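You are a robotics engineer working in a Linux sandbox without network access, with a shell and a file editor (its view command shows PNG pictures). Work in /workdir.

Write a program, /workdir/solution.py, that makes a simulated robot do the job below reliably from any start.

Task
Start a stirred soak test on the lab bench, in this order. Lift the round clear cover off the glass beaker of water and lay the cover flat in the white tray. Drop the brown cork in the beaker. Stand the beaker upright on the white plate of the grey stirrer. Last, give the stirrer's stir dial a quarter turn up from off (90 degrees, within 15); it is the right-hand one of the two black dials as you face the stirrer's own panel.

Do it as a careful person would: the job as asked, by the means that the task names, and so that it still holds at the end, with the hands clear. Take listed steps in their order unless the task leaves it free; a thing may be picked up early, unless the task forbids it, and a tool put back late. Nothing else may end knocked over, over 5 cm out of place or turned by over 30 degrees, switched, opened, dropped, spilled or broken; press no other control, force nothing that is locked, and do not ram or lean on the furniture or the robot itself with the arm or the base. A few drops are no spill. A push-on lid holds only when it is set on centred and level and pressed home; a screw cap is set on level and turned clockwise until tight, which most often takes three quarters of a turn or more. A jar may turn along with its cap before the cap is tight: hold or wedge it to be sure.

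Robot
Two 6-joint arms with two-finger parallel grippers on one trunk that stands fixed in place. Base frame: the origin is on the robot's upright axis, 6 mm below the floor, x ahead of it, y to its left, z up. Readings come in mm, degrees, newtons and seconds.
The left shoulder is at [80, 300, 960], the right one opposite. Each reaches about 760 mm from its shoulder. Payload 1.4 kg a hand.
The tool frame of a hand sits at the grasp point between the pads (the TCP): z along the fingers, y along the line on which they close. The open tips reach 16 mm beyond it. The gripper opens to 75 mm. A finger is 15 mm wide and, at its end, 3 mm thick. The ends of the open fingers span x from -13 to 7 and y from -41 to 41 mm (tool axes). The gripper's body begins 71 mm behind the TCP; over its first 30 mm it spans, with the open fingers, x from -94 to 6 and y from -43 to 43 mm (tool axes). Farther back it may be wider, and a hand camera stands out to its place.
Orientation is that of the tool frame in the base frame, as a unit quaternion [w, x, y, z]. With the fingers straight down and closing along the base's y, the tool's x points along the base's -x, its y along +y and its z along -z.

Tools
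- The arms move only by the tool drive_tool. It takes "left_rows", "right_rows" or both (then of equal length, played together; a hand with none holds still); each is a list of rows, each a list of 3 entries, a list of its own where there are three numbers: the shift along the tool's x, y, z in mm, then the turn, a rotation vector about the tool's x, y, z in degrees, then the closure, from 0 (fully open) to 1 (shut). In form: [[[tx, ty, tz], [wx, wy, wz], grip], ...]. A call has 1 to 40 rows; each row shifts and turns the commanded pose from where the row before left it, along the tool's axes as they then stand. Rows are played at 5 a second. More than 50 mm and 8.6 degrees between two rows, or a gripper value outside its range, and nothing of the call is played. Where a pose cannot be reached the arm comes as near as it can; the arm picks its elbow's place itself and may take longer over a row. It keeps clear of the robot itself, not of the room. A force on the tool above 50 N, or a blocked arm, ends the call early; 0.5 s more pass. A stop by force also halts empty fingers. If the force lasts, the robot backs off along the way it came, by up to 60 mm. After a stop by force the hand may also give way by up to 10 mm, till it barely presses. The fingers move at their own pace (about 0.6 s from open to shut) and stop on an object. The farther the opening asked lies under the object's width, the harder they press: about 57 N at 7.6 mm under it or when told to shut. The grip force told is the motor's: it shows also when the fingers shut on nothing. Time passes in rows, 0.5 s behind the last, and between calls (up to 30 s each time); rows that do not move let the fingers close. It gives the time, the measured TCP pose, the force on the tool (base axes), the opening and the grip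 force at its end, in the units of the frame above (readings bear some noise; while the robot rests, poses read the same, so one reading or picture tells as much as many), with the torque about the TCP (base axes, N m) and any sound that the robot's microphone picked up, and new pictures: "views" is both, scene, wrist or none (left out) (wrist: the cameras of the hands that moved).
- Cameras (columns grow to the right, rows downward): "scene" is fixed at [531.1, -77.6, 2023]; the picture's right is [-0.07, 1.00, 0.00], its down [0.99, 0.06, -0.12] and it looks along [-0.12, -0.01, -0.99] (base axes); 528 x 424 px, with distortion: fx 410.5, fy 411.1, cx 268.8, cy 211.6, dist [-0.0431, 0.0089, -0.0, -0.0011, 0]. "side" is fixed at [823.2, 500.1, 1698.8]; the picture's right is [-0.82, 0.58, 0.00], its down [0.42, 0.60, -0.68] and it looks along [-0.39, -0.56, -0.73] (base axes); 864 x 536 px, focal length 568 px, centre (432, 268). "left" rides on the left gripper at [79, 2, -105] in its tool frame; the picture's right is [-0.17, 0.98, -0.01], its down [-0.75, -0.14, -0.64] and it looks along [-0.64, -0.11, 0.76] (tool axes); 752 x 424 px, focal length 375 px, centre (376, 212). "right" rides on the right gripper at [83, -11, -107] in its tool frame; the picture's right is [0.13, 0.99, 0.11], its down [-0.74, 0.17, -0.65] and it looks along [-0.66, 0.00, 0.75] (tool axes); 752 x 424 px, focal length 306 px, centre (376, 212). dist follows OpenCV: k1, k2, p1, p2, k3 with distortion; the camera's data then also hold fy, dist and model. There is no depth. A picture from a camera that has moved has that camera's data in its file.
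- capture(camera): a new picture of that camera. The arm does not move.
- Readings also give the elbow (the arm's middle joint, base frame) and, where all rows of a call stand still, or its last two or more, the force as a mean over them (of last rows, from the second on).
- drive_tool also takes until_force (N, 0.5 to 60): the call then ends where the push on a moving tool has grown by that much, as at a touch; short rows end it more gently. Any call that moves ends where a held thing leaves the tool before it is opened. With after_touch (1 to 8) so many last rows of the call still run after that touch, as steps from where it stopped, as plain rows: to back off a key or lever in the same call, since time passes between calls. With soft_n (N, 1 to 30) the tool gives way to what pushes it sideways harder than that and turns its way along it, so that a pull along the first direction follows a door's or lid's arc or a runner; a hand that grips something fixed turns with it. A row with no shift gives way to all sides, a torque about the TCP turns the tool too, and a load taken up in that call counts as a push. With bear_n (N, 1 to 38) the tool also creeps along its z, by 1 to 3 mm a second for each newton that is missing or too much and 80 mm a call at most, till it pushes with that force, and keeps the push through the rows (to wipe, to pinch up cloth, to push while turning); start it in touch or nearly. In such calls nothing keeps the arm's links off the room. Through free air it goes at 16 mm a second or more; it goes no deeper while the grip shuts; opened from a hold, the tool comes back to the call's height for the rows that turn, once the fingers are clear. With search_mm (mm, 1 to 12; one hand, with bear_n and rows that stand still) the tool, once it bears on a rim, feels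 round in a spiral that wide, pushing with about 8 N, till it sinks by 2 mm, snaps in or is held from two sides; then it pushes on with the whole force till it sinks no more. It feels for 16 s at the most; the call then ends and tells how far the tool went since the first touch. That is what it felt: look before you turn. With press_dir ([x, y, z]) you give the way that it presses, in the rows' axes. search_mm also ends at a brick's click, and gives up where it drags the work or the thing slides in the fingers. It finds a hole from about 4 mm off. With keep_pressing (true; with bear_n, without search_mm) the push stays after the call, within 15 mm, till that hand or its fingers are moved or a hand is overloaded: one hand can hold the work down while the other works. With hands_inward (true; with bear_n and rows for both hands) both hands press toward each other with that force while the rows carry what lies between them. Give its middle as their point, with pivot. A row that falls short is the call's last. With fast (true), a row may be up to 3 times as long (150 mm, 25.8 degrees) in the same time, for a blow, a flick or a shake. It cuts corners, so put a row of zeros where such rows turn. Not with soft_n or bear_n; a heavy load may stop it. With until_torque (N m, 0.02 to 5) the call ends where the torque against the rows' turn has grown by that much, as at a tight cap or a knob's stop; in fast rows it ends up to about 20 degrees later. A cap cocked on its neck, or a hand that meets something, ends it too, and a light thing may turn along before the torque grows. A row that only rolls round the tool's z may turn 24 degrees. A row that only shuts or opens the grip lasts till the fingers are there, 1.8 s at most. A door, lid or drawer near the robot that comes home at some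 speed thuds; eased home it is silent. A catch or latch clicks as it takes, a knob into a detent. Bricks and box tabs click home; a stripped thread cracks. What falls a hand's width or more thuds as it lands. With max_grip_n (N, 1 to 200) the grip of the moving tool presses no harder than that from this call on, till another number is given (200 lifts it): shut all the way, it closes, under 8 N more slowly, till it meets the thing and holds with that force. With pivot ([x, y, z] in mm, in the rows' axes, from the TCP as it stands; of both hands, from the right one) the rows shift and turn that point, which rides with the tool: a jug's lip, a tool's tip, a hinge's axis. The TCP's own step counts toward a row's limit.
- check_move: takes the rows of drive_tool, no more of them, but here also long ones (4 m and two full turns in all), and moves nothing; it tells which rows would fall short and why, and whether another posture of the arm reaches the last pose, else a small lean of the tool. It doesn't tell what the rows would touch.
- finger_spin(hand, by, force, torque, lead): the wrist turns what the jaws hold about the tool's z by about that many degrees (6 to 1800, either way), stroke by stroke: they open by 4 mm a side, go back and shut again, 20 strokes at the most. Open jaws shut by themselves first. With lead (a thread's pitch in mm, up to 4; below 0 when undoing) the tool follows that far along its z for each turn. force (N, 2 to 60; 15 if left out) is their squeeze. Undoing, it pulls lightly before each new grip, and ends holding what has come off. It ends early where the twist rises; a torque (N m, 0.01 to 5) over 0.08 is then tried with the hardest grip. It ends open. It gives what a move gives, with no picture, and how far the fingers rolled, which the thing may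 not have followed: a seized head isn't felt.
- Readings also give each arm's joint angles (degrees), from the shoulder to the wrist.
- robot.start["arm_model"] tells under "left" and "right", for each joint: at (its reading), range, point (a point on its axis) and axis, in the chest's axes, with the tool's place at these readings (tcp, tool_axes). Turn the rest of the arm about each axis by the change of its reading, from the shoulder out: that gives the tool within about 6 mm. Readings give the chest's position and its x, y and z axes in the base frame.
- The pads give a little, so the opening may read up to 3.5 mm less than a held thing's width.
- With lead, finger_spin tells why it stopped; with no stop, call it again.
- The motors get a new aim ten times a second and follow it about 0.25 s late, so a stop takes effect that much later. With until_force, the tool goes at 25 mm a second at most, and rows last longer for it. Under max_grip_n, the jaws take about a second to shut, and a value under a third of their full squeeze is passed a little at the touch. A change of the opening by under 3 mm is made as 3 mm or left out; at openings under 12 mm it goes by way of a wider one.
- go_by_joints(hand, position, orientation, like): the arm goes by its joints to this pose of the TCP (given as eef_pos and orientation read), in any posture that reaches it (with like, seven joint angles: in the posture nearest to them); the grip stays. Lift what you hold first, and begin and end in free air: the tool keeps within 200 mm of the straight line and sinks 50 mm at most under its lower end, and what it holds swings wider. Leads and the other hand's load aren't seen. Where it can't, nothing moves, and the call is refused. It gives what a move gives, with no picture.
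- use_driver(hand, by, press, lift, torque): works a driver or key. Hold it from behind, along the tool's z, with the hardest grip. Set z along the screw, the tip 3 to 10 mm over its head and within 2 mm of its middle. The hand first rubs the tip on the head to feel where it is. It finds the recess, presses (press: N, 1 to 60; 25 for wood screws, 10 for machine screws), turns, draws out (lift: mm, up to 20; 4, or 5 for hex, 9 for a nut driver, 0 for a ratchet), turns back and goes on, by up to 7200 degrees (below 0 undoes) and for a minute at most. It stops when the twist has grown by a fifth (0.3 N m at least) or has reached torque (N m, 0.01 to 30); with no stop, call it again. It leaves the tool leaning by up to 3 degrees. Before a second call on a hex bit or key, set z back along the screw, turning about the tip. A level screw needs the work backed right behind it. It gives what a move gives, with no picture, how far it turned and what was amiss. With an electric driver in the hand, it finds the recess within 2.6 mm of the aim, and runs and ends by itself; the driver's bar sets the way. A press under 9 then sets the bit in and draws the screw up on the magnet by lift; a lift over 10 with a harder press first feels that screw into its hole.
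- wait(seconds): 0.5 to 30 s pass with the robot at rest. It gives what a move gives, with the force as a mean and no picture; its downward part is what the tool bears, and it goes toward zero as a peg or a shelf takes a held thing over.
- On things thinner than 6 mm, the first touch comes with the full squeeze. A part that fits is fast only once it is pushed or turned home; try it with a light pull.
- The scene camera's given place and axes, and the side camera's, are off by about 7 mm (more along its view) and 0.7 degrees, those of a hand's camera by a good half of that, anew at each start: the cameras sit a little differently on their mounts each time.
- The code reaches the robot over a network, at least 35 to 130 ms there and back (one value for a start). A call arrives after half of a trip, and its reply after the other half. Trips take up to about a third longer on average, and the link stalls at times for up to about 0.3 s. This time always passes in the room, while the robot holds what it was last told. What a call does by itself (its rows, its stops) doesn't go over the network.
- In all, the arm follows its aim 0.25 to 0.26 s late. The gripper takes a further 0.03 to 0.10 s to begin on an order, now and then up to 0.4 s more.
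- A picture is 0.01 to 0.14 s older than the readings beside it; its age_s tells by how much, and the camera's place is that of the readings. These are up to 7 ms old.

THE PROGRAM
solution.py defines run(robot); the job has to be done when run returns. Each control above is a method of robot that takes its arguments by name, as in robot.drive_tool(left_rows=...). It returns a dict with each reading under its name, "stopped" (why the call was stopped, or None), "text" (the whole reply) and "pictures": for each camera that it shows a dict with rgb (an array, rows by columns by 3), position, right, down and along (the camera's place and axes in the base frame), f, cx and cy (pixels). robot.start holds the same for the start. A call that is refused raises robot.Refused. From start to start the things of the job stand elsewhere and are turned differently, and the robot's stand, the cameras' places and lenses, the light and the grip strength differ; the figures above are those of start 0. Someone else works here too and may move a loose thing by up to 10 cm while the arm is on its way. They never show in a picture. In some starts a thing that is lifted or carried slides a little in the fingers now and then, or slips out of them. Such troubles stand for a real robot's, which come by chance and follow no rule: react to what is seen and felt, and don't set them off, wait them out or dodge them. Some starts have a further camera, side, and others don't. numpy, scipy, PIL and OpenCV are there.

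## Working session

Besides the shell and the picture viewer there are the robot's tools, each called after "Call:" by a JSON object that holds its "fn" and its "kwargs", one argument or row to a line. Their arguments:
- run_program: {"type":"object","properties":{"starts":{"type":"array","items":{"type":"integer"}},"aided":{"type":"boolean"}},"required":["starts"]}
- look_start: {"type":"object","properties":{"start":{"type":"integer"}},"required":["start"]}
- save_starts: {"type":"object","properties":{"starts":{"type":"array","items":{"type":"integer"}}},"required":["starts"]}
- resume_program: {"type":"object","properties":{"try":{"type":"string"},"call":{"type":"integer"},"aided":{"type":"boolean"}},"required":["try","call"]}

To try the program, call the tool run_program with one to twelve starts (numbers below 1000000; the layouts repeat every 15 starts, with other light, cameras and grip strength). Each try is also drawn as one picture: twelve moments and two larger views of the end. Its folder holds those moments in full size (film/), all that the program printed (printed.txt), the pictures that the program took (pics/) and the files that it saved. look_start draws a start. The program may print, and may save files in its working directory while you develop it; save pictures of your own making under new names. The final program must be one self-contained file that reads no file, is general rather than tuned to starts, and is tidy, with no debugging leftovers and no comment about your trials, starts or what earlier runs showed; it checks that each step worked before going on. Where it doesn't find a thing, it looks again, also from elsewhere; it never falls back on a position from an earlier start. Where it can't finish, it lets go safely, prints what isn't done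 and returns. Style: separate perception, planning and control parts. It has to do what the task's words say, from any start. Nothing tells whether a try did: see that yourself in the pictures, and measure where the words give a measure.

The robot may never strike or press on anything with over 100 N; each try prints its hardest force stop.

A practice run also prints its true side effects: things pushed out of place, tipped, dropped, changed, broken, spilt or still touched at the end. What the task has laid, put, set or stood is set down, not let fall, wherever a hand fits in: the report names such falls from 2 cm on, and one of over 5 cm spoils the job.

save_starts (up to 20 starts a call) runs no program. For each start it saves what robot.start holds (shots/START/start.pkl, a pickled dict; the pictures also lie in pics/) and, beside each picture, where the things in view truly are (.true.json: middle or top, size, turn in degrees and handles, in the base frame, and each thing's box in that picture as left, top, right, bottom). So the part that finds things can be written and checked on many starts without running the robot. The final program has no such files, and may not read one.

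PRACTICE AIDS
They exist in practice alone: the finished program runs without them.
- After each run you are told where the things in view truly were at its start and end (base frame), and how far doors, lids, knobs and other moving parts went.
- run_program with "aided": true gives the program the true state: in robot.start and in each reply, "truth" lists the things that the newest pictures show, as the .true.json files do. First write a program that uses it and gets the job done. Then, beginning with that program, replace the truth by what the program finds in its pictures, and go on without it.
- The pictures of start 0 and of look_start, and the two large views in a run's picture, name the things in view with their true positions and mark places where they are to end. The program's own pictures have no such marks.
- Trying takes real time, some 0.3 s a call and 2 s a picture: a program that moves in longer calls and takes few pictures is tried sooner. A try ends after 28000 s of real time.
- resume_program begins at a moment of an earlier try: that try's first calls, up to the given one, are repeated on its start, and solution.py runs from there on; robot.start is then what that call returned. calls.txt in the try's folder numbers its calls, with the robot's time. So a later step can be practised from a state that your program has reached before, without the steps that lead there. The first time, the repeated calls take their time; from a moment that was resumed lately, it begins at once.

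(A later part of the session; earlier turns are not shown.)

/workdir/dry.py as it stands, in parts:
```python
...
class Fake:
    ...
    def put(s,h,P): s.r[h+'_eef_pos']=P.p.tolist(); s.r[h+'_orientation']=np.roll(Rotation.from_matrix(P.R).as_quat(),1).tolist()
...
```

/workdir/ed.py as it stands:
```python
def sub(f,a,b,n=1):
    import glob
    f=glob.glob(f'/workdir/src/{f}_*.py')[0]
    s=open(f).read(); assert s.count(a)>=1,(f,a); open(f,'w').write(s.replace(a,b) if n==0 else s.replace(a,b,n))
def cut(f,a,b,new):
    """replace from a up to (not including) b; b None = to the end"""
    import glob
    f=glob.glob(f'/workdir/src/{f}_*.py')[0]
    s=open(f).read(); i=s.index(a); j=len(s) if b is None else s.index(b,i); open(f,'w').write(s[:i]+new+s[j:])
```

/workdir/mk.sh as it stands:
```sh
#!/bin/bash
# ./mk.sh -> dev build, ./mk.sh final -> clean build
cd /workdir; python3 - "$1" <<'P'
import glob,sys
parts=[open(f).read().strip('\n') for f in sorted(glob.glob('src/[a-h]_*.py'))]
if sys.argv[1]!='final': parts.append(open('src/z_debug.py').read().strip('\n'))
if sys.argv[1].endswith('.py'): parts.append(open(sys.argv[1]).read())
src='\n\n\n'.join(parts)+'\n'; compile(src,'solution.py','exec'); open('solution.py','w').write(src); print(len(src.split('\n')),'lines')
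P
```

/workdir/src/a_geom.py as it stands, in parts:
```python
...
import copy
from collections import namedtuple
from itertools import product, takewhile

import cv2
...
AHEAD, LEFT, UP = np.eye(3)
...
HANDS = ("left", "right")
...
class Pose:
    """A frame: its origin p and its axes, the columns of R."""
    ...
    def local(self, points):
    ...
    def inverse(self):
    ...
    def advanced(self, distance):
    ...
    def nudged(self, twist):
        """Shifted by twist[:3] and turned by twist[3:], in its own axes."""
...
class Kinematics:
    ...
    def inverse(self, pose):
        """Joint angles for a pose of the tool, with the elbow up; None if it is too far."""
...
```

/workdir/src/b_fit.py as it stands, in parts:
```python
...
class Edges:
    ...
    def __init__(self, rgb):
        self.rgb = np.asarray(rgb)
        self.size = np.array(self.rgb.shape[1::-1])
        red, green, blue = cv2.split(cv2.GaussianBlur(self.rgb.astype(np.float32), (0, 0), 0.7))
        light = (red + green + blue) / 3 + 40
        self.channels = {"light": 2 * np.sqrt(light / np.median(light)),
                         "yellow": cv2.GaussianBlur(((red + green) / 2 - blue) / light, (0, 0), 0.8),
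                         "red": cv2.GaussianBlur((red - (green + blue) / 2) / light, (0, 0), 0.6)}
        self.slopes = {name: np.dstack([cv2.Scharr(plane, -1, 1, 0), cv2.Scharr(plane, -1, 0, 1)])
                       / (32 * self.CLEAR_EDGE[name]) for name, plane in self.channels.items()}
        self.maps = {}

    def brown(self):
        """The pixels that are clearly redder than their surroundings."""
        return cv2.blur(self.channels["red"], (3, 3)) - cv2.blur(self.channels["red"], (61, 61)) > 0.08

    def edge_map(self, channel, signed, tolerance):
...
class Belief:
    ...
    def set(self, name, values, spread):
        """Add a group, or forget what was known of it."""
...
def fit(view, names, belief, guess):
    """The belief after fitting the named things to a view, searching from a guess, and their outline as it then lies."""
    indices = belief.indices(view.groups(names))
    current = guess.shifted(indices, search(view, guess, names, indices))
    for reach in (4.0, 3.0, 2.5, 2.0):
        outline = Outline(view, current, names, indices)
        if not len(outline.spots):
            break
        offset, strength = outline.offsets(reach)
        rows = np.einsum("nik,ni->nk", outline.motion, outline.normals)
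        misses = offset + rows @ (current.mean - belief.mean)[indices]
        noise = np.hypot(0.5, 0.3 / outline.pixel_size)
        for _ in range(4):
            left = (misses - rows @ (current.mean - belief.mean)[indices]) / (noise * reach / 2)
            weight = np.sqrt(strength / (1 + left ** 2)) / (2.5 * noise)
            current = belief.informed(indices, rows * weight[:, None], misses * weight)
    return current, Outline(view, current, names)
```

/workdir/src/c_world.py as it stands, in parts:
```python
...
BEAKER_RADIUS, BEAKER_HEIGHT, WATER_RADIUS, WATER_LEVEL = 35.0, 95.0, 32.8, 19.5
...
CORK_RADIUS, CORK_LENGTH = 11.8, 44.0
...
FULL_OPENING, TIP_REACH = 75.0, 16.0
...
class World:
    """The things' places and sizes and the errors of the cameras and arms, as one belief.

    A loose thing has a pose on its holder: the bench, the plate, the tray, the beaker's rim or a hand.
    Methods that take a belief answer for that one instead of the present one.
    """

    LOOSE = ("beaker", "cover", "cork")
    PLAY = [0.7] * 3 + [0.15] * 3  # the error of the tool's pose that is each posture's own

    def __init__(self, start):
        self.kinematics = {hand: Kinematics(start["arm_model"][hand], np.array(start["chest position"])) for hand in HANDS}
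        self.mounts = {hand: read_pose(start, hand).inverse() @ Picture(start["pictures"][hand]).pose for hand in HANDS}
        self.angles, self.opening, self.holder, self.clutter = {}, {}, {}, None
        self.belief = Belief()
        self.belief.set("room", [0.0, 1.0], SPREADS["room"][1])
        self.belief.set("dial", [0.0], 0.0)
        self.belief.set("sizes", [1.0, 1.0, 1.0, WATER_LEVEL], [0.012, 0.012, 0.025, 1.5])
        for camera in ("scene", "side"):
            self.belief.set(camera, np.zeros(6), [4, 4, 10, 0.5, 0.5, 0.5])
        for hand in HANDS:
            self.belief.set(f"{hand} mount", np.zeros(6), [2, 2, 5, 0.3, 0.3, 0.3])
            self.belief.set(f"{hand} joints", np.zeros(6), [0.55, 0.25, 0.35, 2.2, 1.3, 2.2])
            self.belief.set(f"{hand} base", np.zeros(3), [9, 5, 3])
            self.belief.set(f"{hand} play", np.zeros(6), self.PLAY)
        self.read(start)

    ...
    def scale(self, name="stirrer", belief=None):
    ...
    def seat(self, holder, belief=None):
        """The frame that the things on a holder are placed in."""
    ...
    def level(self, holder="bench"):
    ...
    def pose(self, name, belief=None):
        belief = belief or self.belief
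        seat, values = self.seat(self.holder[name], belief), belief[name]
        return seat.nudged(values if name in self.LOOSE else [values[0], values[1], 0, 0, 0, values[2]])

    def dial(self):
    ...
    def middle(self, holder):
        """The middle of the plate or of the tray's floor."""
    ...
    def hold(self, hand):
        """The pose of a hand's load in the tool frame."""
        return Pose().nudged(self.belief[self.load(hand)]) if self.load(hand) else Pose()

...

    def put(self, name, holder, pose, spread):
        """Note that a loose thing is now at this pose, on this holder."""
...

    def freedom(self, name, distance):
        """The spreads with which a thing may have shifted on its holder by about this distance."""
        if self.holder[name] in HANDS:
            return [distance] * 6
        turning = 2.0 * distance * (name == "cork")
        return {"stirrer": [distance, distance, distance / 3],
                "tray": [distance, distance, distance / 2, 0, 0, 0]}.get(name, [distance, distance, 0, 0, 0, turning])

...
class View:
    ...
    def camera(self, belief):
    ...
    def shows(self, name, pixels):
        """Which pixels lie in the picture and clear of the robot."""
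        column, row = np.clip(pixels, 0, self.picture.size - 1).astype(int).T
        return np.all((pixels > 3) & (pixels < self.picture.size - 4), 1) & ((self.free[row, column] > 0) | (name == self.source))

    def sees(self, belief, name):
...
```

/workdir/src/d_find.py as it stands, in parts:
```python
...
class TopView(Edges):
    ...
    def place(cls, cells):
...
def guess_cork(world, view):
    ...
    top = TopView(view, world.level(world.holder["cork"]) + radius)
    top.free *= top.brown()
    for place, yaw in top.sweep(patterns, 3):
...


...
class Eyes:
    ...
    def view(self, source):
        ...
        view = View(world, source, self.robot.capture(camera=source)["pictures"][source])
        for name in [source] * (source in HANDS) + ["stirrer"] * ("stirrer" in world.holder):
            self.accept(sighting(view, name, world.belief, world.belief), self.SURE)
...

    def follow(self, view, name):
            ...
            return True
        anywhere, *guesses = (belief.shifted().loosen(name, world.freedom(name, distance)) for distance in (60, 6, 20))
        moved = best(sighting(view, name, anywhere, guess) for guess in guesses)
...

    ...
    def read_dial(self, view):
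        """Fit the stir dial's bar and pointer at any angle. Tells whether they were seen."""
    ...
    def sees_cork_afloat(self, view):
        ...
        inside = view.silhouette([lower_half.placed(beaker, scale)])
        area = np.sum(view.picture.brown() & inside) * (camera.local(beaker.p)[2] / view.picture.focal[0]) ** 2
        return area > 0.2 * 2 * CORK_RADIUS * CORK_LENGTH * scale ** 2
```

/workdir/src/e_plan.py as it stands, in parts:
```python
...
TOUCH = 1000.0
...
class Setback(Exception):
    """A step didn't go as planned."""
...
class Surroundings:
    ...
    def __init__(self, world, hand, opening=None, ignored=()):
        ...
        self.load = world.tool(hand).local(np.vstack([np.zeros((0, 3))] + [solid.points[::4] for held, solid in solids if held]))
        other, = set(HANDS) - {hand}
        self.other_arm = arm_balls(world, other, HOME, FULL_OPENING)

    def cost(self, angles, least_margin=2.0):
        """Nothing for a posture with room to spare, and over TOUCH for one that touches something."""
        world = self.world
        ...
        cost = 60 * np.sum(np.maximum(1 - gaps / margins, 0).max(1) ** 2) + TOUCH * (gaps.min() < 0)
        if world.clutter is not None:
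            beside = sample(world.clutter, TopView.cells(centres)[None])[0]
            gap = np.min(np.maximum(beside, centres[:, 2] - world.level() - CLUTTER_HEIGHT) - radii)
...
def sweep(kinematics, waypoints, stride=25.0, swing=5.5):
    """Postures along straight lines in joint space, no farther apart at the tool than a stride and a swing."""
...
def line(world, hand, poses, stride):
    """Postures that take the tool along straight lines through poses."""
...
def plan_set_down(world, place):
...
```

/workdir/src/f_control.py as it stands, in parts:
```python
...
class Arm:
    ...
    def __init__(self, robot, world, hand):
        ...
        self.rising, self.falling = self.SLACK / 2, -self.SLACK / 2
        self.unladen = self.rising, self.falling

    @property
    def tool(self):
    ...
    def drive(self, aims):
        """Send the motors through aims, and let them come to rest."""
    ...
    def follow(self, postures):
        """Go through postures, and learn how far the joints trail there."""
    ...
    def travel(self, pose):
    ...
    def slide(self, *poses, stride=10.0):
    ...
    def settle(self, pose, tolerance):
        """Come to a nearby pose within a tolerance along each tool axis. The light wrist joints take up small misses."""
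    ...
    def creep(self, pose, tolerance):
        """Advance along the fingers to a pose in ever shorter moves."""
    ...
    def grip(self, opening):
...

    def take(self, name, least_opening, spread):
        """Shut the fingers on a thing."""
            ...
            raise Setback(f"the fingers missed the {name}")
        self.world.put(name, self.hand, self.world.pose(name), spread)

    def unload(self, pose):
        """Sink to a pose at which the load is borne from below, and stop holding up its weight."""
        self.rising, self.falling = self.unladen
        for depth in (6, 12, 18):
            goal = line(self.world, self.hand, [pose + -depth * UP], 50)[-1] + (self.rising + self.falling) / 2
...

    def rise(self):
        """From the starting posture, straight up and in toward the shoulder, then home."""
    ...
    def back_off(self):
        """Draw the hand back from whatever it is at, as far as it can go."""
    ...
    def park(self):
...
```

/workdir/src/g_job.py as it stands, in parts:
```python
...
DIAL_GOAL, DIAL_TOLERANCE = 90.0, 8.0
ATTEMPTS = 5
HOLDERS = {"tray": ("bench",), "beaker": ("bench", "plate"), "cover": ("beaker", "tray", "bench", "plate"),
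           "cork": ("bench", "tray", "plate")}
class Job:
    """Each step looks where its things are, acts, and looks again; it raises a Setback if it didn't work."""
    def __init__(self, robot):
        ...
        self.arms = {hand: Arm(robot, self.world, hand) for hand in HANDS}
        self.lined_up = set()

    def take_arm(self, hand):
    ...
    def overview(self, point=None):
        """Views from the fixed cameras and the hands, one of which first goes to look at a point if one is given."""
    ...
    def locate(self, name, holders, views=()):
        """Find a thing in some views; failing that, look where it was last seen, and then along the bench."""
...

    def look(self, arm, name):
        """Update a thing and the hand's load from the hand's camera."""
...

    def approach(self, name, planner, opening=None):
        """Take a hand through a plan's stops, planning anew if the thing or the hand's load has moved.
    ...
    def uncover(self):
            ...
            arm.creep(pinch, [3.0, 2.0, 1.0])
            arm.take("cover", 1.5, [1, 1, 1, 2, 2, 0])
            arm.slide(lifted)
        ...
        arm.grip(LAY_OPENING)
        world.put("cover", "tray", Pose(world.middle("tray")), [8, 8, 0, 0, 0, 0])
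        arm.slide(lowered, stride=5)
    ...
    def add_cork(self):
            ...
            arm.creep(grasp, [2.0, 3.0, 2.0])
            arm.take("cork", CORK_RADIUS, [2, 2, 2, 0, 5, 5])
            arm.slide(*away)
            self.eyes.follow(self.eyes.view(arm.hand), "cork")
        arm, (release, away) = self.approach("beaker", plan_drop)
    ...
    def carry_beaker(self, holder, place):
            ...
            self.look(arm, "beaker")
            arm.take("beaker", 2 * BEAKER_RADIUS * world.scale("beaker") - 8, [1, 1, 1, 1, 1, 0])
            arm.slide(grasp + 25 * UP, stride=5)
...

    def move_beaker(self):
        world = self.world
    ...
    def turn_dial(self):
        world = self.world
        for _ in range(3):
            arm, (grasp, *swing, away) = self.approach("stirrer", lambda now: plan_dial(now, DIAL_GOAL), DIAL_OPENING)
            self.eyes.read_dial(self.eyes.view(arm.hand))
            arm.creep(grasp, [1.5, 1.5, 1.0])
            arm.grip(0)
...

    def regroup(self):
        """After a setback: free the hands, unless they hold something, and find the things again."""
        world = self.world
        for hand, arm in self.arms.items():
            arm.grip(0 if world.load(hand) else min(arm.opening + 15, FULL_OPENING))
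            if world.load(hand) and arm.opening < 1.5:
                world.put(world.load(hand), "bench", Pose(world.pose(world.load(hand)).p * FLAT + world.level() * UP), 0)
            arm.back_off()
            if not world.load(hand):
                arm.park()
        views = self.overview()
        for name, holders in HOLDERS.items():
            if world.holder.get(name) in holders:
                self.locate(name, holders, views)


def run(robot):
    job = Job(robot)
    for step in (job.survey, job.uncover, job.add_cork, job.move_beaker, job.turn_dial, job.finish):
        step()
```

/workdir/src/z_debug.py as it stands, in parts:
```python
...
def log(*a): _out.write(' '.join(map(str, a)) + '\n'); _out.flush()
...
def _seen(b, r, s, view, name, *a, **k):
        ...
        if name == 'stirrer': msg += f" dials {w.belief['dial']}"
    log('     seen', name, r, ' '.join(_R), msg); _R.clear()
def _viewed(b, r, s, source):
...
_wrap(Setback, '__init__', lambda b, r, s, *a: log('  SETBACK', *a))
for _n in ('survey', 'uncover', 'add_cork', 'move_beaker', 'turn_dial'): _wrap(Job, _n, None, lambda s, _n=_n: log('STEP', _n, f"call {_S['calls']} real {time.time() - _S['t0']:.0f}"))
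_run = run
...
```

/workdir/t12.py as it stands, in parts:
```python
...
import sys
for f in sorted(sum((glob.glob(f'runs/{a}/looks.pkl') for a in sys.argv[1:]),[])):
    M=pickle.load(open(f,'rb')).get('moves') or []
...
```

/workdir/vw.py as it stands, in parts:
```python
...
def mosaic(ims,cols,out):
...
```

```bash
cd /workdir; cat > lg.sh <<'E'
#!/bin/bash
# lg.sh RUN FROM TO  : log between steps, compact
sed -n "/STEP $2/,/STEP ${3:-zzz}/p" runs/$1/out.txt | grep -v '^  File\|^    [a-z_~^ ]*[~^]\|^Traceback' | sed -E 's/(anchors( [0-9.]+)*) \[.*/\1/; s/ +/ /g; s/ F \[.*//; s/\[ /[/g; s/agglomerate_//; s/sample_//' | cut -c1-${W:-130}
E
chmod +x lg.sh; ./lg.sh 009_start3 move_beaker turn_dial; tail -1 runs/009_start3/out.txt; grep -h -B4 SETBACK runs/009_start{0,11}/out.txt | cut -c1-150
```

```text
STEP move_beaker call 59 real 202
 PLAN carry the beaker right c10 y0 p22 r0 0.8s
 PLAN carry the beaker right c10 y0 p22 r0 0.8s
 r GRIP 75.0 -> 74.5 0.1 shift [0. 0. 0.]
 r n7 at [416.6 -478.9 1106.8] miss [2.1 -0.4 3.4]
 PIC 20 right call 62 t 138
 anchors 0.79 0.73
 seen beaker True 0.71 bench [484.5 -513.7 955. ] tilt 0.0 moved [0. -0.3 -0.1] in tool [113.6 -2.1 127.9] dia 74.9
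 r n8 at [452.3 -499.5 1048.5] miss [-0.6 -1.2 -1.9]
 PIC 21 right call 64 t 141
 anchors 0.93 0.66
 seen beaker True 0.71 bench [484.4 -513.8 954.8] tilt 0.0 moved [0.1 -0.2 -0.3] in tool [70.6 1.7 69.6] dia 74.9
 r n2 at [453.2 -498.2 1046.9] miss [-1.2 0.4 -3. ]
 r n3 at [462.1 -503.7 1045.6] miss [-0.6 -0.7 -0.6]
 r n2 at [469.6 -507. 1044. ] miss [0.2 -0.8 0.8]
 r n1 at [473.1 -508.1 1043.1] miss [0.5 -0.3 1.4]
 PIC 22 right call 69 t 147 cork [495, -520, 983] 90 lab_beaker [495, -516, 1005] 0
 anchors 0.87 0.68
 seen beaker True 0.44 0.77 0.77 bench [490.6 -515.3 954.8] tilt 0.0 moved [6.3 -1.5 -0. ] in tool [74.8 1.8 50.2] dia 74.9
 r GRIP 0.0 -> 73.7 53.3 shift [0.4 -0.4 0.2]
 r n5 at [469.9 -507. 1053.5] miss [-3. 1. -13.4]
 r n3 at [471. -507. 1066.] miss [-1.6 0.8 -0.7]
 PIC 23 right call 73 t 153 cork [493, -518, 1004] 90 lab_beaker [492, -514, 1026] 2
 anchors 0.86 0.66
 seen beaker True 0.86 right [485.5 -512.9 976.5] tilt 1.3 moved [-1.5 -0.1 0.1] in tool [75.6 1.4 48.5] dia 74.9
 PLAN set the beaker down right c4 y-15 p22 r0 0.0s
 r n15 at [616.9 -382.6 1167.4] miss [1. 1.5 -8.3]
 PIC 24 right call 75 t 157 cork [638, -384, 1106] 89 lab_beaker [636, -387, 1128] 2
 anchors 0.85 0.16
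 seen beaker True 0.57 0.65 0.64 right [631.7 -388.3 1079. ] tilt 1.3 moved [0.1 0. 0.1] in tool [75.5 1.4 48.5] dia 75.0
 seen stirrer True 0.16 0.54 0.54 bench [634.5 -386.4 954.6] tilt 0.0 moved [2.9 2.7 -0. ] in tool [189.6 5.5 98. ] dials [-0.]
 r n3 at [618.8 -381.5 1154.5] miss [1. -0.8 -0.9]
 unload [1. -0.8 5.1] -> [3.9 -1.5 1. ] [4.6, 0.6, 5.7]
 r GRIP 75.0 -> 74.9 0.0 shift [0.1 -0.5 0.8]
 r n14 at [563.3 -357.3 1178.4] miss [1. -0.9 1.5]
 PIC 25 right call 82 t 171 cork [636, -382, 1091] 90 lab_beaker [642, -388, 1113] 0
 anchors 0.88 0.54
 seen beaker True 0.67 0.67 0.68 plate [641.9 -389.9 1061.6] tilt 0.0 moved [-1.4 -0.1 0.2] in tool [78.2 -0.6 118.8] dia 75.0
STEP turn_dial call 82 real 288
END calls 102 real 383 clock 222.3
  PIC 20 right call 62 t 138
     anchors 0.86 0.82 [ 1.   0.4  0.1  1.2  2.2 -1.4] [ 2.  -1.2  0.2] [-1.   1.8 -5.3  0.1 -0.1  0.1] [ 0.1 -0.2 -0.3  0.1 -0.1  0.1]
     afloat True
STEP move_beaker call 62 real 214
  SETBACK no hand has the reach and the room to carry the beaker
--
  PIC 31 left call 105 t 219 agglomerate_cork [689, 60, 1078] 89 lab_beaker [690, 54, 1100] 3
     anchors 0.82 0.00 [ 0.4  0.  -0.  -2.3  0.7  3.4] [-14.8   3.    0.6] [-1.9 -2.6  3.1  0.2 -0.3 -0.4] [ 0.1  0.1  0.  -0.   0.   0. ]
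     seen beaker True 0.57 0.74 0.54 left [ 690.8   51.3 1053.9] tilt 2.9 moved [ 0.6 -2.  -1.5] in tool [78.9 -2.6 34.6] dia 74.0
     seen stirrer False 0.00 0.00 0.00 bench [694.2  50.4 933. ] tilt 0.0 moved [0. 0. 0.] in tool [197.5  -3.3  58.4] dials [-0.]
  SETBACK the stirrer isn't where it was
--
  PIC 20 right call 64 t 146
     anchors 0.91 0.79 [-0.1  0.2  0.2 -3.  -0.4  1.6] [-10.3  -2.1   2. ] [-3.1 -0.4  7.7  0.1 -0.1 -0.3] [-0.2 -0.2 -0.2  0.1  0.   0. ]
     afloat True
STEP move_beaker call 64 real 236
  SETBACK no hand has the reach and the room to carry the beaker
--
  PIC 31 left call 107 t 246 agglomerate_cork [711, 67, 976] 90 lab_beaker [707, 74, 996] 1
     anchors 0.84 0.00 [ 0.1  0.2 -0.1  0.7  0.2  1.5] [ 2.8  2.  -0.9] [ 0.6 -3.8  3.8  0.3  0.1  0.3] [ 0.  0.  0. -0.  0.  0.]
     seen beaker True 0.40 0.44 0.52 left [722.2  51.5 966.2] tilt 0.8 moved [ 12.8 -19.9 -14.4] in tool [72.9 -9.4 48.5] dia 67.5
     seen stirrer False 0.00 0.00 0.00 bench [744.3  55.8 852.3] tilt 0.0 moved [0. 0. 0.] in tool [178.2   6.1  95. ] dials [-0.]
  SETBACK the stirrer isn't where it was
```

```bash
cd /workdir && cat > fm.py <<'E'
import sys,cv2,glob
from vw import mosaic
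k=float(sys.argv[1]); ims=[]
for a in sys.argv[2:]:
    if not a.isdigit(): d=glob.glob(f'runs/{a}')[0]; continue
    im=cv2.imread(f'{d}/f{int(a):02d}.jpg')
    if im is None: continue
    im=cv2.resize(im[...,::-1],None,fx=k,fy=k,interpolation=cv2.INTER_AREA if k<1 else cv2.INTER_CUBIC); cv2.putText(im,d.split('start')[-1]+':'+a,(4,16),0,.5,(255,255,0),2); ims.append(im)
mosaic(ims,max(1,min(len(ims),int(1600//max(i.shape[1] for i in ims)))),'v/a.png')
E
python3 fm.py 0.7 009_start0 30 31 009_start11 30 31 009_start3 23 24; ./lg.sh 009_start0 move_beaker | grep -v '^ [lr] n\|anchors'
```

```text
STEP move_beaker call 62 real 214
 SETBACK no hand has the reach and the room to carry the beaker
 PLAN carry the beaker left c29 y10 p13 r0 4.4s
 PLAN carry the beaker right c2 y0 p22 r0 0.0s
 PLAN carry the beaker right c2 y0 p22 r0 0.0s
 r GRIP 75.0 -> 74.8 0.1 shift [0. 0. 0.]
 PIC 21 right call 65 t 150
 seen beaker True 0.80 bench [641.3 -151.3 933. ] tilt 0.0 moved [-0.2 0.4 0.1] in tool [107.1 5. 126.5] dia 73.9
 PIC 22 right call 67 t 152
 seen beaker True 0.25 0.69 0.69 bench [638.5 -147.2 933. ] tilt 0.0 moved [-2.5 3.8 0. ] in tool [69.4 4.4 66.2] dia 73.8
 PIC 23 right call 73 t 159 lab_beaker [643, -147, 985] 0
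 seen beaker True 0.71 bench [638.2 -146.7 932.9] tilt 0.0 moved [-0.1 0.1 0. ] in tool [74.8 0.3 41.1] dia 73.9
 r GRIP 0.0 -> 72.9 56.5 shift [0. -0.2 -0. ]
 PIC 24 right call 77 t 165 cork [643, -143, 981] 90 lab_beaker [642, -148, 1004] 1
 seen beaker True 0.85 right [637.8 -147.3 954.2] tilt 1.9 moved [-0. -0. 0.6] in tool [74.3 0.5 40.8] dia 73.9
 PLAN set the beaker down right c0 y0 p21 r0 0.0s
 PIC 25 right call 79 t 168 cork [521, -112, 989] 91 lab_beaker [525, -113, 1011] 2
 seen beaker True 0.65 0.80 0.79 right [522.8 -112.2 961.9] tilt 0.2 moved [0.6 0.3 0.6] in tool [73.5 0.6 41.1] dia 73.8
 seen stirrer True 0.73 bench [695. 50.9 933. ] tilt 0.0 moved [0. -0. -0.] in tool [23.4 88.3 257.5] dials [-0.]
 unload [0.2 -1.3 6. ] -> [5.3 3.3 3. ] [-0.8, -0.1, 3.4]
 r GRIP 75.0 -> 75.0 0.1 shift [-3.4 -1.4 -12.6]
 PIC 26 right call 86 t 181 cork [520, -105, 963] 90 lab_beaker [532, -107, 985] 0
 seen beaker True 0.69 0.69 0.69 bench [525.4 -109. 932.9] tilt 0.0 moved [0.3 -0. 0.1] in tool [69.3 -1. 108.5] dia 73.9
 PLAN carry the beaker left c29 y10 p10 r0 4.2s
 zero right [0. -0.2 -0.3 0.4 0.1 0.1] [0.2 -0.5 -0.8 0.9 0.7 0.5] None
 l GRIP 75.0 -> 74.6 0.0 shift [-0.1 -0.1 -0.2]
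 PIC 27 left call 91 t 199
 seen beaker True 0.57 0.65 0.65 bench [525.9 -108.6 932.6] tilt 0.0 moved [0.4 0.3 -0.1] in tool [105.9 -6.6 100.7] dia 74.0
 PIC 28 left call 93 t 202
 seen beaker True 0.61 0.65 0.65 bench [526. -108.5 932.7] tilt 0.0 moved [0.2 0.2 -0. ] in tool [76.7 -1. 55.3] dia 74.0
 PIC 29 left call 98 t 207 cork [521, -106, 963] 90 lab_beaker [532, -109, 985] 0
 seen beaker True 0.54 0.57 0.57 bench [525.9 -108.4 933. ] tilt 0.0 moved [-0.1 0.1 0.1] in tool [78.2 -0.7 24.9] dia 73.9
 l GRIP 0.0 -> 72.1 56.9 shift [0. -0.4 0.2]
 PIC 30 left call 103 t 214 cork [525, -109, 977] 90 lab_beaker [535, -110, 1000] 3
 seen beaker True 0.51 0.71 0.50 left [532.2 -113.9 955.9] tilt 1.7 moved [6.5 -5. -0.6] in tool [77.6 -1. 33. ] dia 74.0
 PLAN set the beaker down left c21 y0 p9 r1 0.1s
 PIC 31 left call 105 t 219 cork [689, 60, 1078] 89 lab_beaker [690, 54, 1100] 3
 seen beaker True 0.57 0.74 0.54 left [690.8 51.3 1053.9] tilt 2.9 moved [0.6 -2. -1.5] in tool [78.9 -2.6 34.6] dia 74.0
 seen stirrer False 0.00 0.00 0.00 bench [694.2 50.4 933. ] tilt 0.0 moved [0. 0. 0.] in tool [197.5 -3.3 58.4] dials [-0.]
 SETBACK the stirrer isn't where it was
 try: _run(_Robot(robot))
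 step()
 r = f(*a, **k)
 self.carry_beaker("plate", world.pose("stirrer").local(world.middle("plate")))
 arm, (stand, away) = self.approach("stirrer", lambda now: plan_set_down(now, now.pose("stirrer")(place)))
 self.look(arm, name)
 raise Setback(f"the {name} isn't where it was")
<run_path>.Setback: the stirrer isn't where it was

END calls 105 real 415 clock 219.3
```

View /workdir/v/a.png

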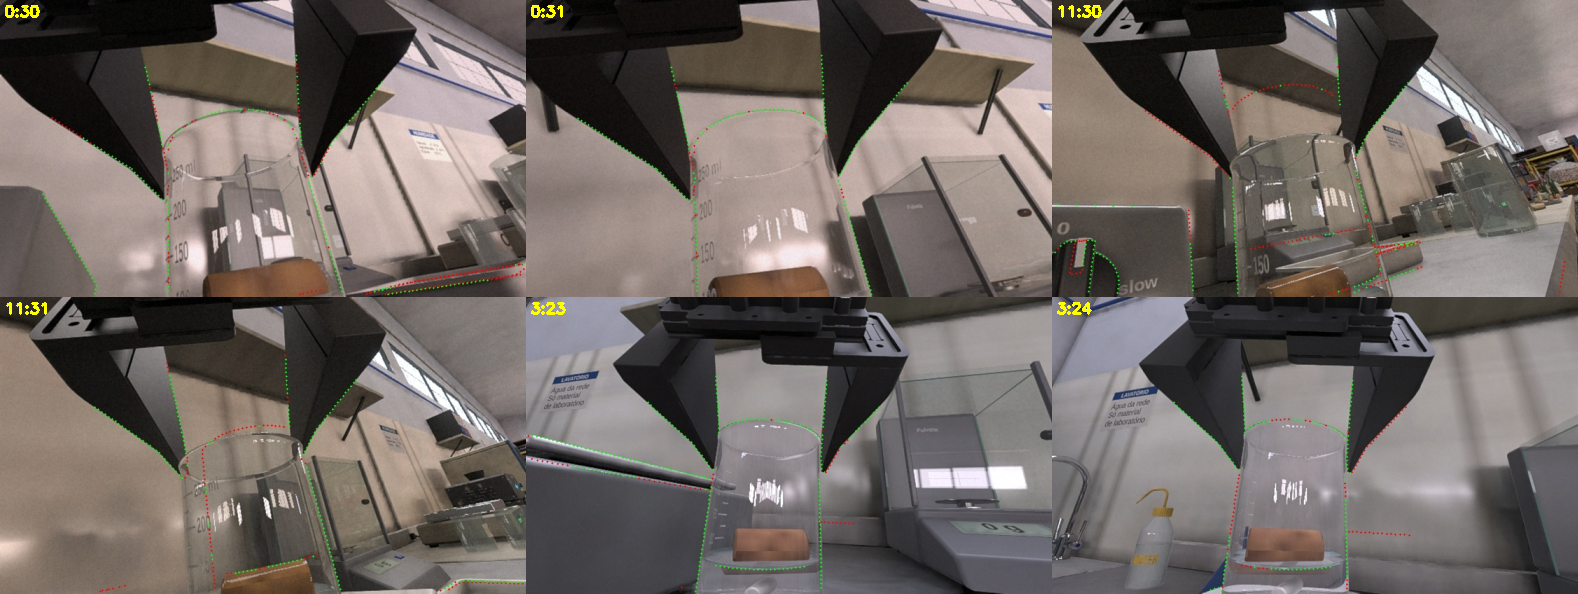

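```bash
cd /workdir && ./lg.sh 009_start0 move_beaker | sed -n '/PIC 21/,/PIC 23/p'; ./lg.sh 009_start11 move_beaker | sed -n '/PIC 23/,/SETBACK/p' | grep -v anchors; ./lg.sh 009_start0 survey uncover | grep -v '^ [lr] n\|zero'
```

```text
 PIC 21 right call 65 t 150
 anchors 0.85 0.66
 seen beaker True 0.80 bench [641.3 -151.3 933. ] tilt 0.0 moved [-0.2 0.4 0.1] in tool [107.1 5. 126.5] dia 73.9
 r n7 at [606.1 -160.8 1023.6] miss [-0.9 -1.1 -3.7]
 PIC 22 right call 67 t 152
 anchors 0.90 0.55
 seen beaker True 0.25 0.69 0.69 bench [638.5 -147.2 933. ] tilt 0.0 moved [-2.5 3.8 0. ] in tool [69.4 4.4 66.2] dia 73.8
 r n2 at [609.4 -155.8 1027.1] miss [0. -1.2 1.7]
 r n1 at [608.8 -154.5 1026.9] miss [0.4 0.4 0.9]
 r n3 at [617.7 -152.2 1019.6] miss [-0.7 0.2 -2. ]
 r n2 at [625.8 -151.6 1018.9] miss [0.2 -1.1 0.3]
 r n1 at [629.2 -150.2 1017.9] miss [0.1 -0.7 0.8]
 PIC 23 right call 73 t 159 lab_beaker [643, -147, 985] 0
 PIC 23 right call 74 t 169
 seen beaker True 0.54 0.59 0.58 bench [680.4 -131.8 852.4] tilt 0.0 moved [-0.7 0. 0.1] in tool [67. 1.2 30.6] dia 67.4
 r GRIP 0.0 -> 67.1 55.7 shift [0.7 -0. 0.3]
 r n5 at [672.4 -134.3 929.2] miss [-5. -1.5 -20.7]
 r n5 at [675.5 -133.6 946.1] miss [-1.9 -0.9 -3.9]
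 PIC 24 right call 78 t 176 cork [681, -136, 898] 90 lab_beaker [676, -135, 918] 1
 seen beaker True 0.80 right [676. -132.7 873.1] tilt 0.4 moved [-0.8 -1. 0.9] in tool [67. 0.7 28.8] dia 67.5
 PLAN set the beaker down right c0 y0 p22 r-0 0.0s
 r n17 at [581.2 -106.4 946.1] miss [1.5 0.1 -4.2]
 PIC 25 right call 80 t 181 cork [572, -107, 899] 90 lab_beaker [581, -108, 919] 1
 seen beaker True 0.83 right [582.3 -106.6 872.9] tilt 0.6 moved [-0.1 -0.1 -0.1] in tool [67.1 0.7 28.8] dia 67.5
 seen stirrer True 0.69 0.69 0.69 bench [745.4 56.4 852.3] tilt 0.0 moved [-0. -0. -0.] in tool [3.8 97.5 229.4] dials [-0.]
 r n3 at [578.9 -107.2 931.9] miss [-0.6 -1.1 0.6]
 unload [-0.7 -1.1 6.6] -> [0.5 -0.6 0.9] [-5.0, -0.8, 1.6]
 r GRIP 75.0 -> 75.0 0.0 shift [-0.1 0.2 -0.2]
 r n15 at [520.6 -129.6 954.6] miss [1.4 -0.4 1.8]
 PIC 26 right call 85 t 192 cork [571, -106, 880] 90 lab_beaker [580, -106, 900] 0
 seen beaker True 0.65 0.64 0.64 bench [582.5 -104.7 852.4] tilt 0.0 moved [1. 0.6 0.2] in tool [69.7 0.5 101.3] dia 67.6
 PLAN carry the beaker left c33 y0 p16 r0 6.4s
 r n20 at [262.1 -300.9 1148.7] miss [-0.1 0. 0.7]
 zero right [0.1 0. -0.1 -0. 0.1 0. ] [-0.2 -0.1 -0.6 0.7 0. 0.1] None
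 l GRIP 75.0 -> 75.0 0.0 shift [-0. 0.3 -0. ]
 l n25 at [530.9 -59.5 976.6] miss [4.6 1.5 -2.9]
 PIC 27 left call 90 t 214
 seen beaker True 0.55 0.75 0.75 bench [580.3 -107.2 852.4] tilt 0.0 moved [-2.1 -2.5 0. ] in tool [99.2 -9. 100.2] dia 67.6
 l n6 at [549.4 -84. 932.1] miss [-2.1 0.9 -2.6]
 PIC 28 left call 92 t 217
 seen beaker True 0.56 0.56 0.56 bench [580.3 -107.5 852.3] tilt 0.0 moved [0.2 -0.4 0. ] in tool [65.1 0.1 60.4] dia 67.6
 l n3 at [561.3 -92.3 932.8] miss [0.7 -0.1 1.5]
 l n2 at [568.7 -98. 928.3] miss [0.5 0.1 -0.2]
 l n2 at [573.2 -104.8 925.9] miss [-1.1 -2.1 -0.4]
 l n1 at [578.7 -102.6 924.7] miss [1.3 2.4 -0.4]
 l n1 at [579.4 -106. 929.2] miss [2.3 -0.9 3.9]
 l n1 at [576.4 -104.3 922.8] miss [-0.9 0.8 -2.4]
 PIC 29 left call 99 t 225
 seen beaker True 0.60 0.59 0.67 bench [580.2 -107.4 852.4] tilt 0.0 moved [-0.3 0.1 -0. ] in tool [65. -0.8 24. ] dia 67.5
 l GRIP 0.0 -> 67.3 55.7 shift [0.1 0.1 -0.1]
 l n6 at [572.8 -101.8 926.1] miss [-4.5 3.3 -24.3]
 l n5 at [577.9 -106.2 958.1] miss [0.6 -1.1 7.8]
 l n2 at [577.2 -104.9 953.7] miss [-0.2 0.2 3.5]
 PIC 30 left call 104 t 233 cork [584, -104, 880] 90 lab_beaker [578, -105, 900] 1
 seen beaker True 0.50 0.52 0.44 left [580.9 -107.5 884.3] tilt 0.7 moved [0.4 1. -0.1] in tool [65.1 0. 23.7] dia 67.5
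 PLAN set the beaker down left c31 y-15 p17 r0 0.0s
 l n52 at [705.1 73.9 1049.7] miss [2. 3. 6.]
 PIC 31 left call 107 t 246 cork [711, 67, 976] 90 lab_beaker [707, 74, 996] 1
 seen beaker True 0.40 0.44 0.52 left [722.2 51.5 966.2] tilt 0.8 moved [12.8 -19.9 -14.4] in tool [72.9 -9.4 48.5] dia 67.5
 seen stirrer False 0.00 0.00 0.00 bench [744.3 55.8 852.3] tilt 0.0 moved [0. 0. 0.] in tool [178.2 6.1 95. ] dials [-0.]
 SETBACK the stirrer isn't where it was
STEP survey call 0 real 0
 TEXT None ["left joints allow a turn about the tool's z of: [120.0, -120.0]"]
 PIC 1 scene call 7 t 10 pot_lid [644, -151, 1038] 0 cork [606, 256, 947] 90 lab_beaker [646, -151, 985] 0 weighing_tray [582, -38
 anchors 
 PIC 2 side call 8 t 10
 anchors 
 lead scene [703.8 61.8 935.6] 0.81 -> 0.65
 lead scene [597.1 -381.9 816.3] 0.43 -> 0.34
 lead scene [850.3 -437.1 756.6] 0.36 -> 0.29
 seen stirrer 0.6472204209796442 bench [703.8 61.8 935.6] tilt 0.0 dials [-0.]
 lead scene [471.4 89. 935.6] 0.91 -> 0.73
 seen edge 0.7319035295282967 bench [471.4 89. 935.6] tilt 0.0
 PIC 3 scene call 9 t 10
 anchors 0.82
 PIC 4 side call 10 t 10
 anchors 0.83
 PIC 5 left call 11 t 10
 anchors 0.95 0.81
 PIC 6 right call 12 t 10
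 anchors 0.94 0.82
 lead side [645.9 -150.8 934.9] 0.69 0.48 0.59 0.59 -> 0.55
 lead left [645.7 -150.9 934.9] 0.60 0.46 0.68 0.59 -> 0.55
 lead scene [928.1 -461.1 934.8] 0.50 0.38 0.18 -> 0.33
 lead scene [646.2 -150.3 934.9] 0.49 0.67 0.58 0.59 -> 0.55
 lead side [925.7 -464.5 935.1] 0.40 0.16 -> 0.25
 lead right [778.9 -996.5 935.1] 0.34 0.20 -> 0.24
 lead left [670.9 445.3 935.1] 0.31 0.06 -> 0.16
 lead right [833.7 216.5 935.2] 0.28 0.11 0.09 -> 0.15
 seen beaker 0.5537296357073207 bench [645.9 -150.8 934.9] tilt 0.0 dia 73.6
 lead side [582.3 -381.8 933.9] 0.92 0.85 0.59 -> 0.73
 lead scene [582.2 -381.2 934.3] 0.86 0.92 0.59 -> 0.73
 lead side [578.6 -358.2 933.8] 0.77 0.65 0.53 -> 0.60
 lead right [581. -381.2 934. ] 0.68 0.80 0.90 -> 0.73
 lead right [577.7 -362. 934.2] 0.64 0.58 0.68 -> 0.58
 lead scene [808.1 -445.1 934.3] 0.59 0.19 0.34 0.28 -> 0.33
 lead right [557. -385.6 934.7] 0.59 0.54 0.58 -> 0.53
 lead scene [813.6 -417.7 934.7] 0.55 0.25 0.19 0.22 -> 0.28
 seen tray 0.734909683222128 bench [581. -381.2 934. ] tilt 0.0 [99. 177.4 138.9 31. ]
 lead side [602.5 256.5 946.2] 0.75 0.62 0.65 0.51 -> 0.59
 lead right [601.5 256.7 946.1] 0.70 0.32 0.71 0.69 -> 0.57
 lead left [602.5 256.5 946.1] 0.68 0.63 0.74 0.52 -> 0.60
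 lead scene [602.6 256.5 946.2] 0.65 0.74 0.64 0.49 -> 0.59
 lead right [601.9 256.7 946.2] 0.48 0.39 0.75 0.69 -> 0.54
 lead scene [672.5 585.1 946.2] 0.47 0.37 -> 0.38
 lead scene [660. 589.1 946.2] 0.37 0.52 -> 0.39
 lead left [679.5 578.1 946.4] 0.34 0.05 -> 0.17
 seen cork 0.6044639869896724 bench [602.5 256.5 946.1] tilt 0.0
STEP uncover call 12 real 52
```

```bash
cd /workdir && python3 - <<'E'
from ed import *
sub('c','self.angles, self.opening, self.holder, self.clutter = {}, {}, {}, None','self.angles, self.opening, self.holder, self.taken, self.clutter = {}, {}, {}, {}, None')
sub('c','''        return seat.nudged(values if name in self.LOOSE else [values[0], values[1], 0, 0, 0, values[2]])
''','''        if self.holder[name] in HANDS:
            return seat.nudged(values) @ self.taken[name]
        return seat.nudged(values if name in self.LOOSE else [values[0], values[1], 0, 0, 0, values[2]])
''')
sub('c','''    A loose thing has a pose on its holder: the bench, the plate, the tray, the beaker's rim or a hand.
''','''    A loose thing has a pose on its holder: the bench, the plate, the tray, the beaker's rim or a hand.
    In a hand, its numbers tell how it has slid since it was taken.
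''')
sub('c','''        return Pose().nudged(self.belief[self.load(hand)]) if self.load(hand) else Pose()''','''        return self.tool(hand).inverse() @ self.pose(self.load(hand)) if self.load(hand) else Pose()''')
cut('c','    def put(self','    def freedom','''    def put(self, name, holder, place, spread):
        """Note that a loose thing now rests on a holder, at or under a place."""
        self.holder[name] = holder
        self.belief.set(name, [*self.seat(holder).local(place)[:2], 0, 0, 0, 0], [spread, spread, 0, 0, 0, 0])

    def take(self, name, hand):
        """Note that a hand has shut on a thing, which settles a little between the pads."""
        self.taken[name] = self.tool(hand).inverse() @ self.pose(name)
        self.holder[name] = hand
        self.belief.set(name, np.zeros(6), self.freedom(name, 2.0))

''')
sub('c','''            return [distance] * 6
''','''            return [distance, 2, distance, 15, 15, 8] if name == "cork" else [distance, 1, distance, 2, min(distance, 15), 2]
''')
sub('c','''        return np.all((pixels > 3) & (pixels < self.picture.size - 4), 1) & ((self.free[row, column] > 0) | (name == self.source))
''','''        clear = (self.free[row, column] > 0) | (name == self.source)
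        if name == "beaker" and "cork" not in self.world.holder:
            clear &= self.picture.brown[row, column] == 0
        return np.all((pixels > 3) & (pixels < self.picture.size - 4), 1) & clear
''')
sub('c','Which pixels lie in the picture and clear of the robot.','Which pixels of a thing lie in the picture, clear of the robot and of a cork afloat in it.')
sub('b','''        self.maps = {}

    def brown(self):
        """The pixels that are clearly redder than their surroundings."""
        return cv2.blur(self.channels["red"], (3, 3)) - cv2.blur(self.channels["red"], (61, 61)) > 0.08
''','''        redder = cv2.blur(self.channels["red"], (3, 3)) - cv2.blur(self.channels["red"], (151, 151))
        self.brown = cv2.dilate((redder > 0.08).astype(np.uint8), np.ones((3, 3), np.uint8))
        self.maps = {}
''')
sub('d','top.brown()','top.brown'); sub('d','view.picture.brown() & inside','view.picture.brown[inside]')
sub('d','[source] * (source in HANDS) + [','[source] * (source in HANDS and not world.load(source)) + [')
sub('d','for distance in (60, 6, 20))','for distance in (60, 6, 20))')
sub('e','''        if world.clutter is not None:
''','''        if self.upright is not None:
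            cost += TOUCH * (tool.R[2] @ self.upright < np.cos(np.radians(20)))
        if world.clutter is not None:
''')
sub('e','''        other, = set(HANDS) - {hand}
''','''        self.upright = world.hold(hand).R[:, 2] if world.load(hand) == "beaker" else None
        other, = set(HANDS) - {hand}
''')
sub('e','and over TOUCH for one that touches something."""','and over TOUCH for one that touches something or tips the beaker."""')
sub('f','def take(self, name, least_opening, spread):','def take(self, name, least_opening):')
sub('f','self.world.put(name, self.hand, self.world.pose(name), spread)','self.world.take(name, self.hand)\n        self.taken_at = self.tool')
sub('f','        self.unladen = self.rising, self.falling\n','        self.unladen, self.taken_at = None, None\n')
cut('f','        for depth in (6, 12, 18):','    def rise','''        trail = (self.rising + self.falling) / 2
        self.drive(sweep(self.kinematics, [self.aim, line(self.world, self.hand, [pose + -6 * UP], 50)[-1] + trail], 3, 1))
        self.drive([self.world.angles[self.hand] + trail])

''')
cut('g','    def look(self','    def approach','''    def look(self, arm, name=None):
        """Update the hand's load and a thing from the hand's camera."""
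        view, load = self.eyes.view(arm.hand), self.world.load(arm.hand)
        if load:
            self.eyes.follow(view, load)
            if arm.opening < LEAST_HOLD:
                raise Setback(f"the {load} has left the fingers")
        if name not in (None, "stirrer") and not self.eyes.follow(view, name):
            raise Setback(f"the {name} isn't where it was")

''')
sub('g','ATTEMPTS = 5\n','ATTEMPTS = 6\nLEAST_HOLD = 1.5  # fingers shut closer than this are empty\n')
sub('g','arm.take("cover", 1.5, [1, 1, 1, 2, 2, 0])','arm.take("cover", LEAST_HOLD)')
sub('g','world.put("cover", "tray", Pose(world.middle("tray")), [8, 8, 0, 0, 0, 0])','world.put("cover", "tray", world.middle("tray"), 8.0)')
sub('g','arm.take("cork", CORK_RADIUS, [2, 2, 2, 0, 5, 5])','arm.take("cork", CORK_RADIUS)')
sub('g','self.eyes.follow(self.eyes.view(arm.hand), "cork")','self.look(arm)')
cut('g','            arm.take("beaker"','    def move_beaker','''            arm.take("beaker", 2 * BEAKER_RADIUS * world.scale("beaker") - 8)
            for height in (10, 25):
                arm.slide(arm.taken_at + height * UP, stride=4)
                arm.settle(arm.taken_at + height * UP, 5.0)
                self.look(arm)
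                if world.seat("beaker").local(arm.tool.p)[2] > -3:
                    self.stand_beaker(arm, "bench", arm.tool + (world.level() - world.pose("beaker").p[2]) * UP)
                    raise Setback("the beaker slid down in the fingers")
        arm, (stand, _) = self.approach("stirrer", lambda now: plan_set_down(now, now.pose("stirrer")(place)))
        arm.slide(stand + 6 * UP, stride=5)
        self.stand_beaker(arm, holder, stand)

    def stand_beaker(self, arm, holder, pose):
        arm.unload(pose)
        arm.grip(FULL_OPENING)
        self.world.put("beaker", holder, self.world.pose("beaker").p, 3.0)
        arm.slide(arm.tool.advanced(-70), stride=5)
        self.look(arm, "beaker")

''')
sub('g','''            self.eyes.read_dial(self.eyes.view(arm.hand))
            arm.creep(grasp''','''            planned = world.belief["dial"][0]
            if not self.eyes.read_dial(self.eyes.view(arm.hand)):
                raise Setback("the stir dial isn't where it was")
            if abs(world.belief["dial"][0] - planned) > DIAL_TOLERANCE:
                continue
            arm.creep(grasp''')
sub('g','        for _ in range(3):\n            arm, (grasp, *swing','        for _ in range(4):\n            arm, (grasp, *swing')
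cut('g','    def regroup',None,'''    def regroup(self):
        """After a setback: free the hands, unless they hold something, and find the things again."""
        world = self.world
        for hand, arm in self.arms.items():
            load = world.load(hand)
            arm.grip(0 if load else arm.opening + 15)
            if load and arm.opening < LEAST_HOLD:
                world.put(load, "bench", world.pose(load).p, 0.0)
            arm.back_off()
            if not world.load(hand):
                arm.park()
                arm.grip(FULL_OPENING)
        views = self.overview()
        self.eyes.follow(views[0], "stirrer")
        for name, holders in HOLDERS.items():
            if world.holder.get(name) in holders:
                self.locate(name, holders, views)

    def persist(self, step):
        """Try a step until it works. Tells whether it did."""
        for attempt in range(ATTEMPTS):
            try:
                if attempt and step != self.survey:
                    self.regroup()
                step()
                return True
            except self.troubles as trouble:
                print(f"Setback: {trouble}")
        return False

    def give_up(self):
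        """Put what is held back where it was taken, and clear the hands."""
        for hand, arm in self.arms.items():
            with suppress(*self.troubles):
                if self.world.load(hand):
                    arm.travel(arm.taken_at + 40 * UP)
                    arm.unload(arm.taken_at)
                    del self.world.holder[self.world.load(hand)]
                arm.grip(arm.opening + 15)
                arm.back_off()
                arm.park()


def run(robot):
    job = Job(robot)
    steps = {"find the things": job.survey, "lay the cover in the tray": job.uncover, "drop the cork in the beaker": job.add_cork,
             "stand the beaker on the stirrer": job.move_beaker, "turn the stir dial": job.turn_dial, "clear the hands": job.finish}
    for index, step in enumerate(steps.values()):
        if not job.persist(step):
            job.give_up()
            print("Not done:", ", ".join(list(steps)[index:]))
            return
    print("The soak test is running.")
''')
sub('g','        self.lined_up = set()\n','        self.lined_up, self.troubles = set(), (Setback, robot.Refused)\n')
sub('a','from collections import namedtuple\n','from collections import namedtuple\nfrom contextlib import suppress\n')
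sub('z',"'move_beaker', 'turn_dial')","'move_beaker', 'turn_dial', 'regroup')")
sub('z',"log('     seen', name, r,","log('     seen', name, np.round(r, 2) if isinstance(r, float) else r,")
E
./mk.sh; python3 dry.py 11
```

```text
1804 lines
The soak test is running.
  PLAN set the beaker down left c32 y-0 p16 r0 0.0s
  PLAN turn the stir dial right c1 y-13 p9 r0 0.0s
END calls 129 real 31 clock 0.0
```

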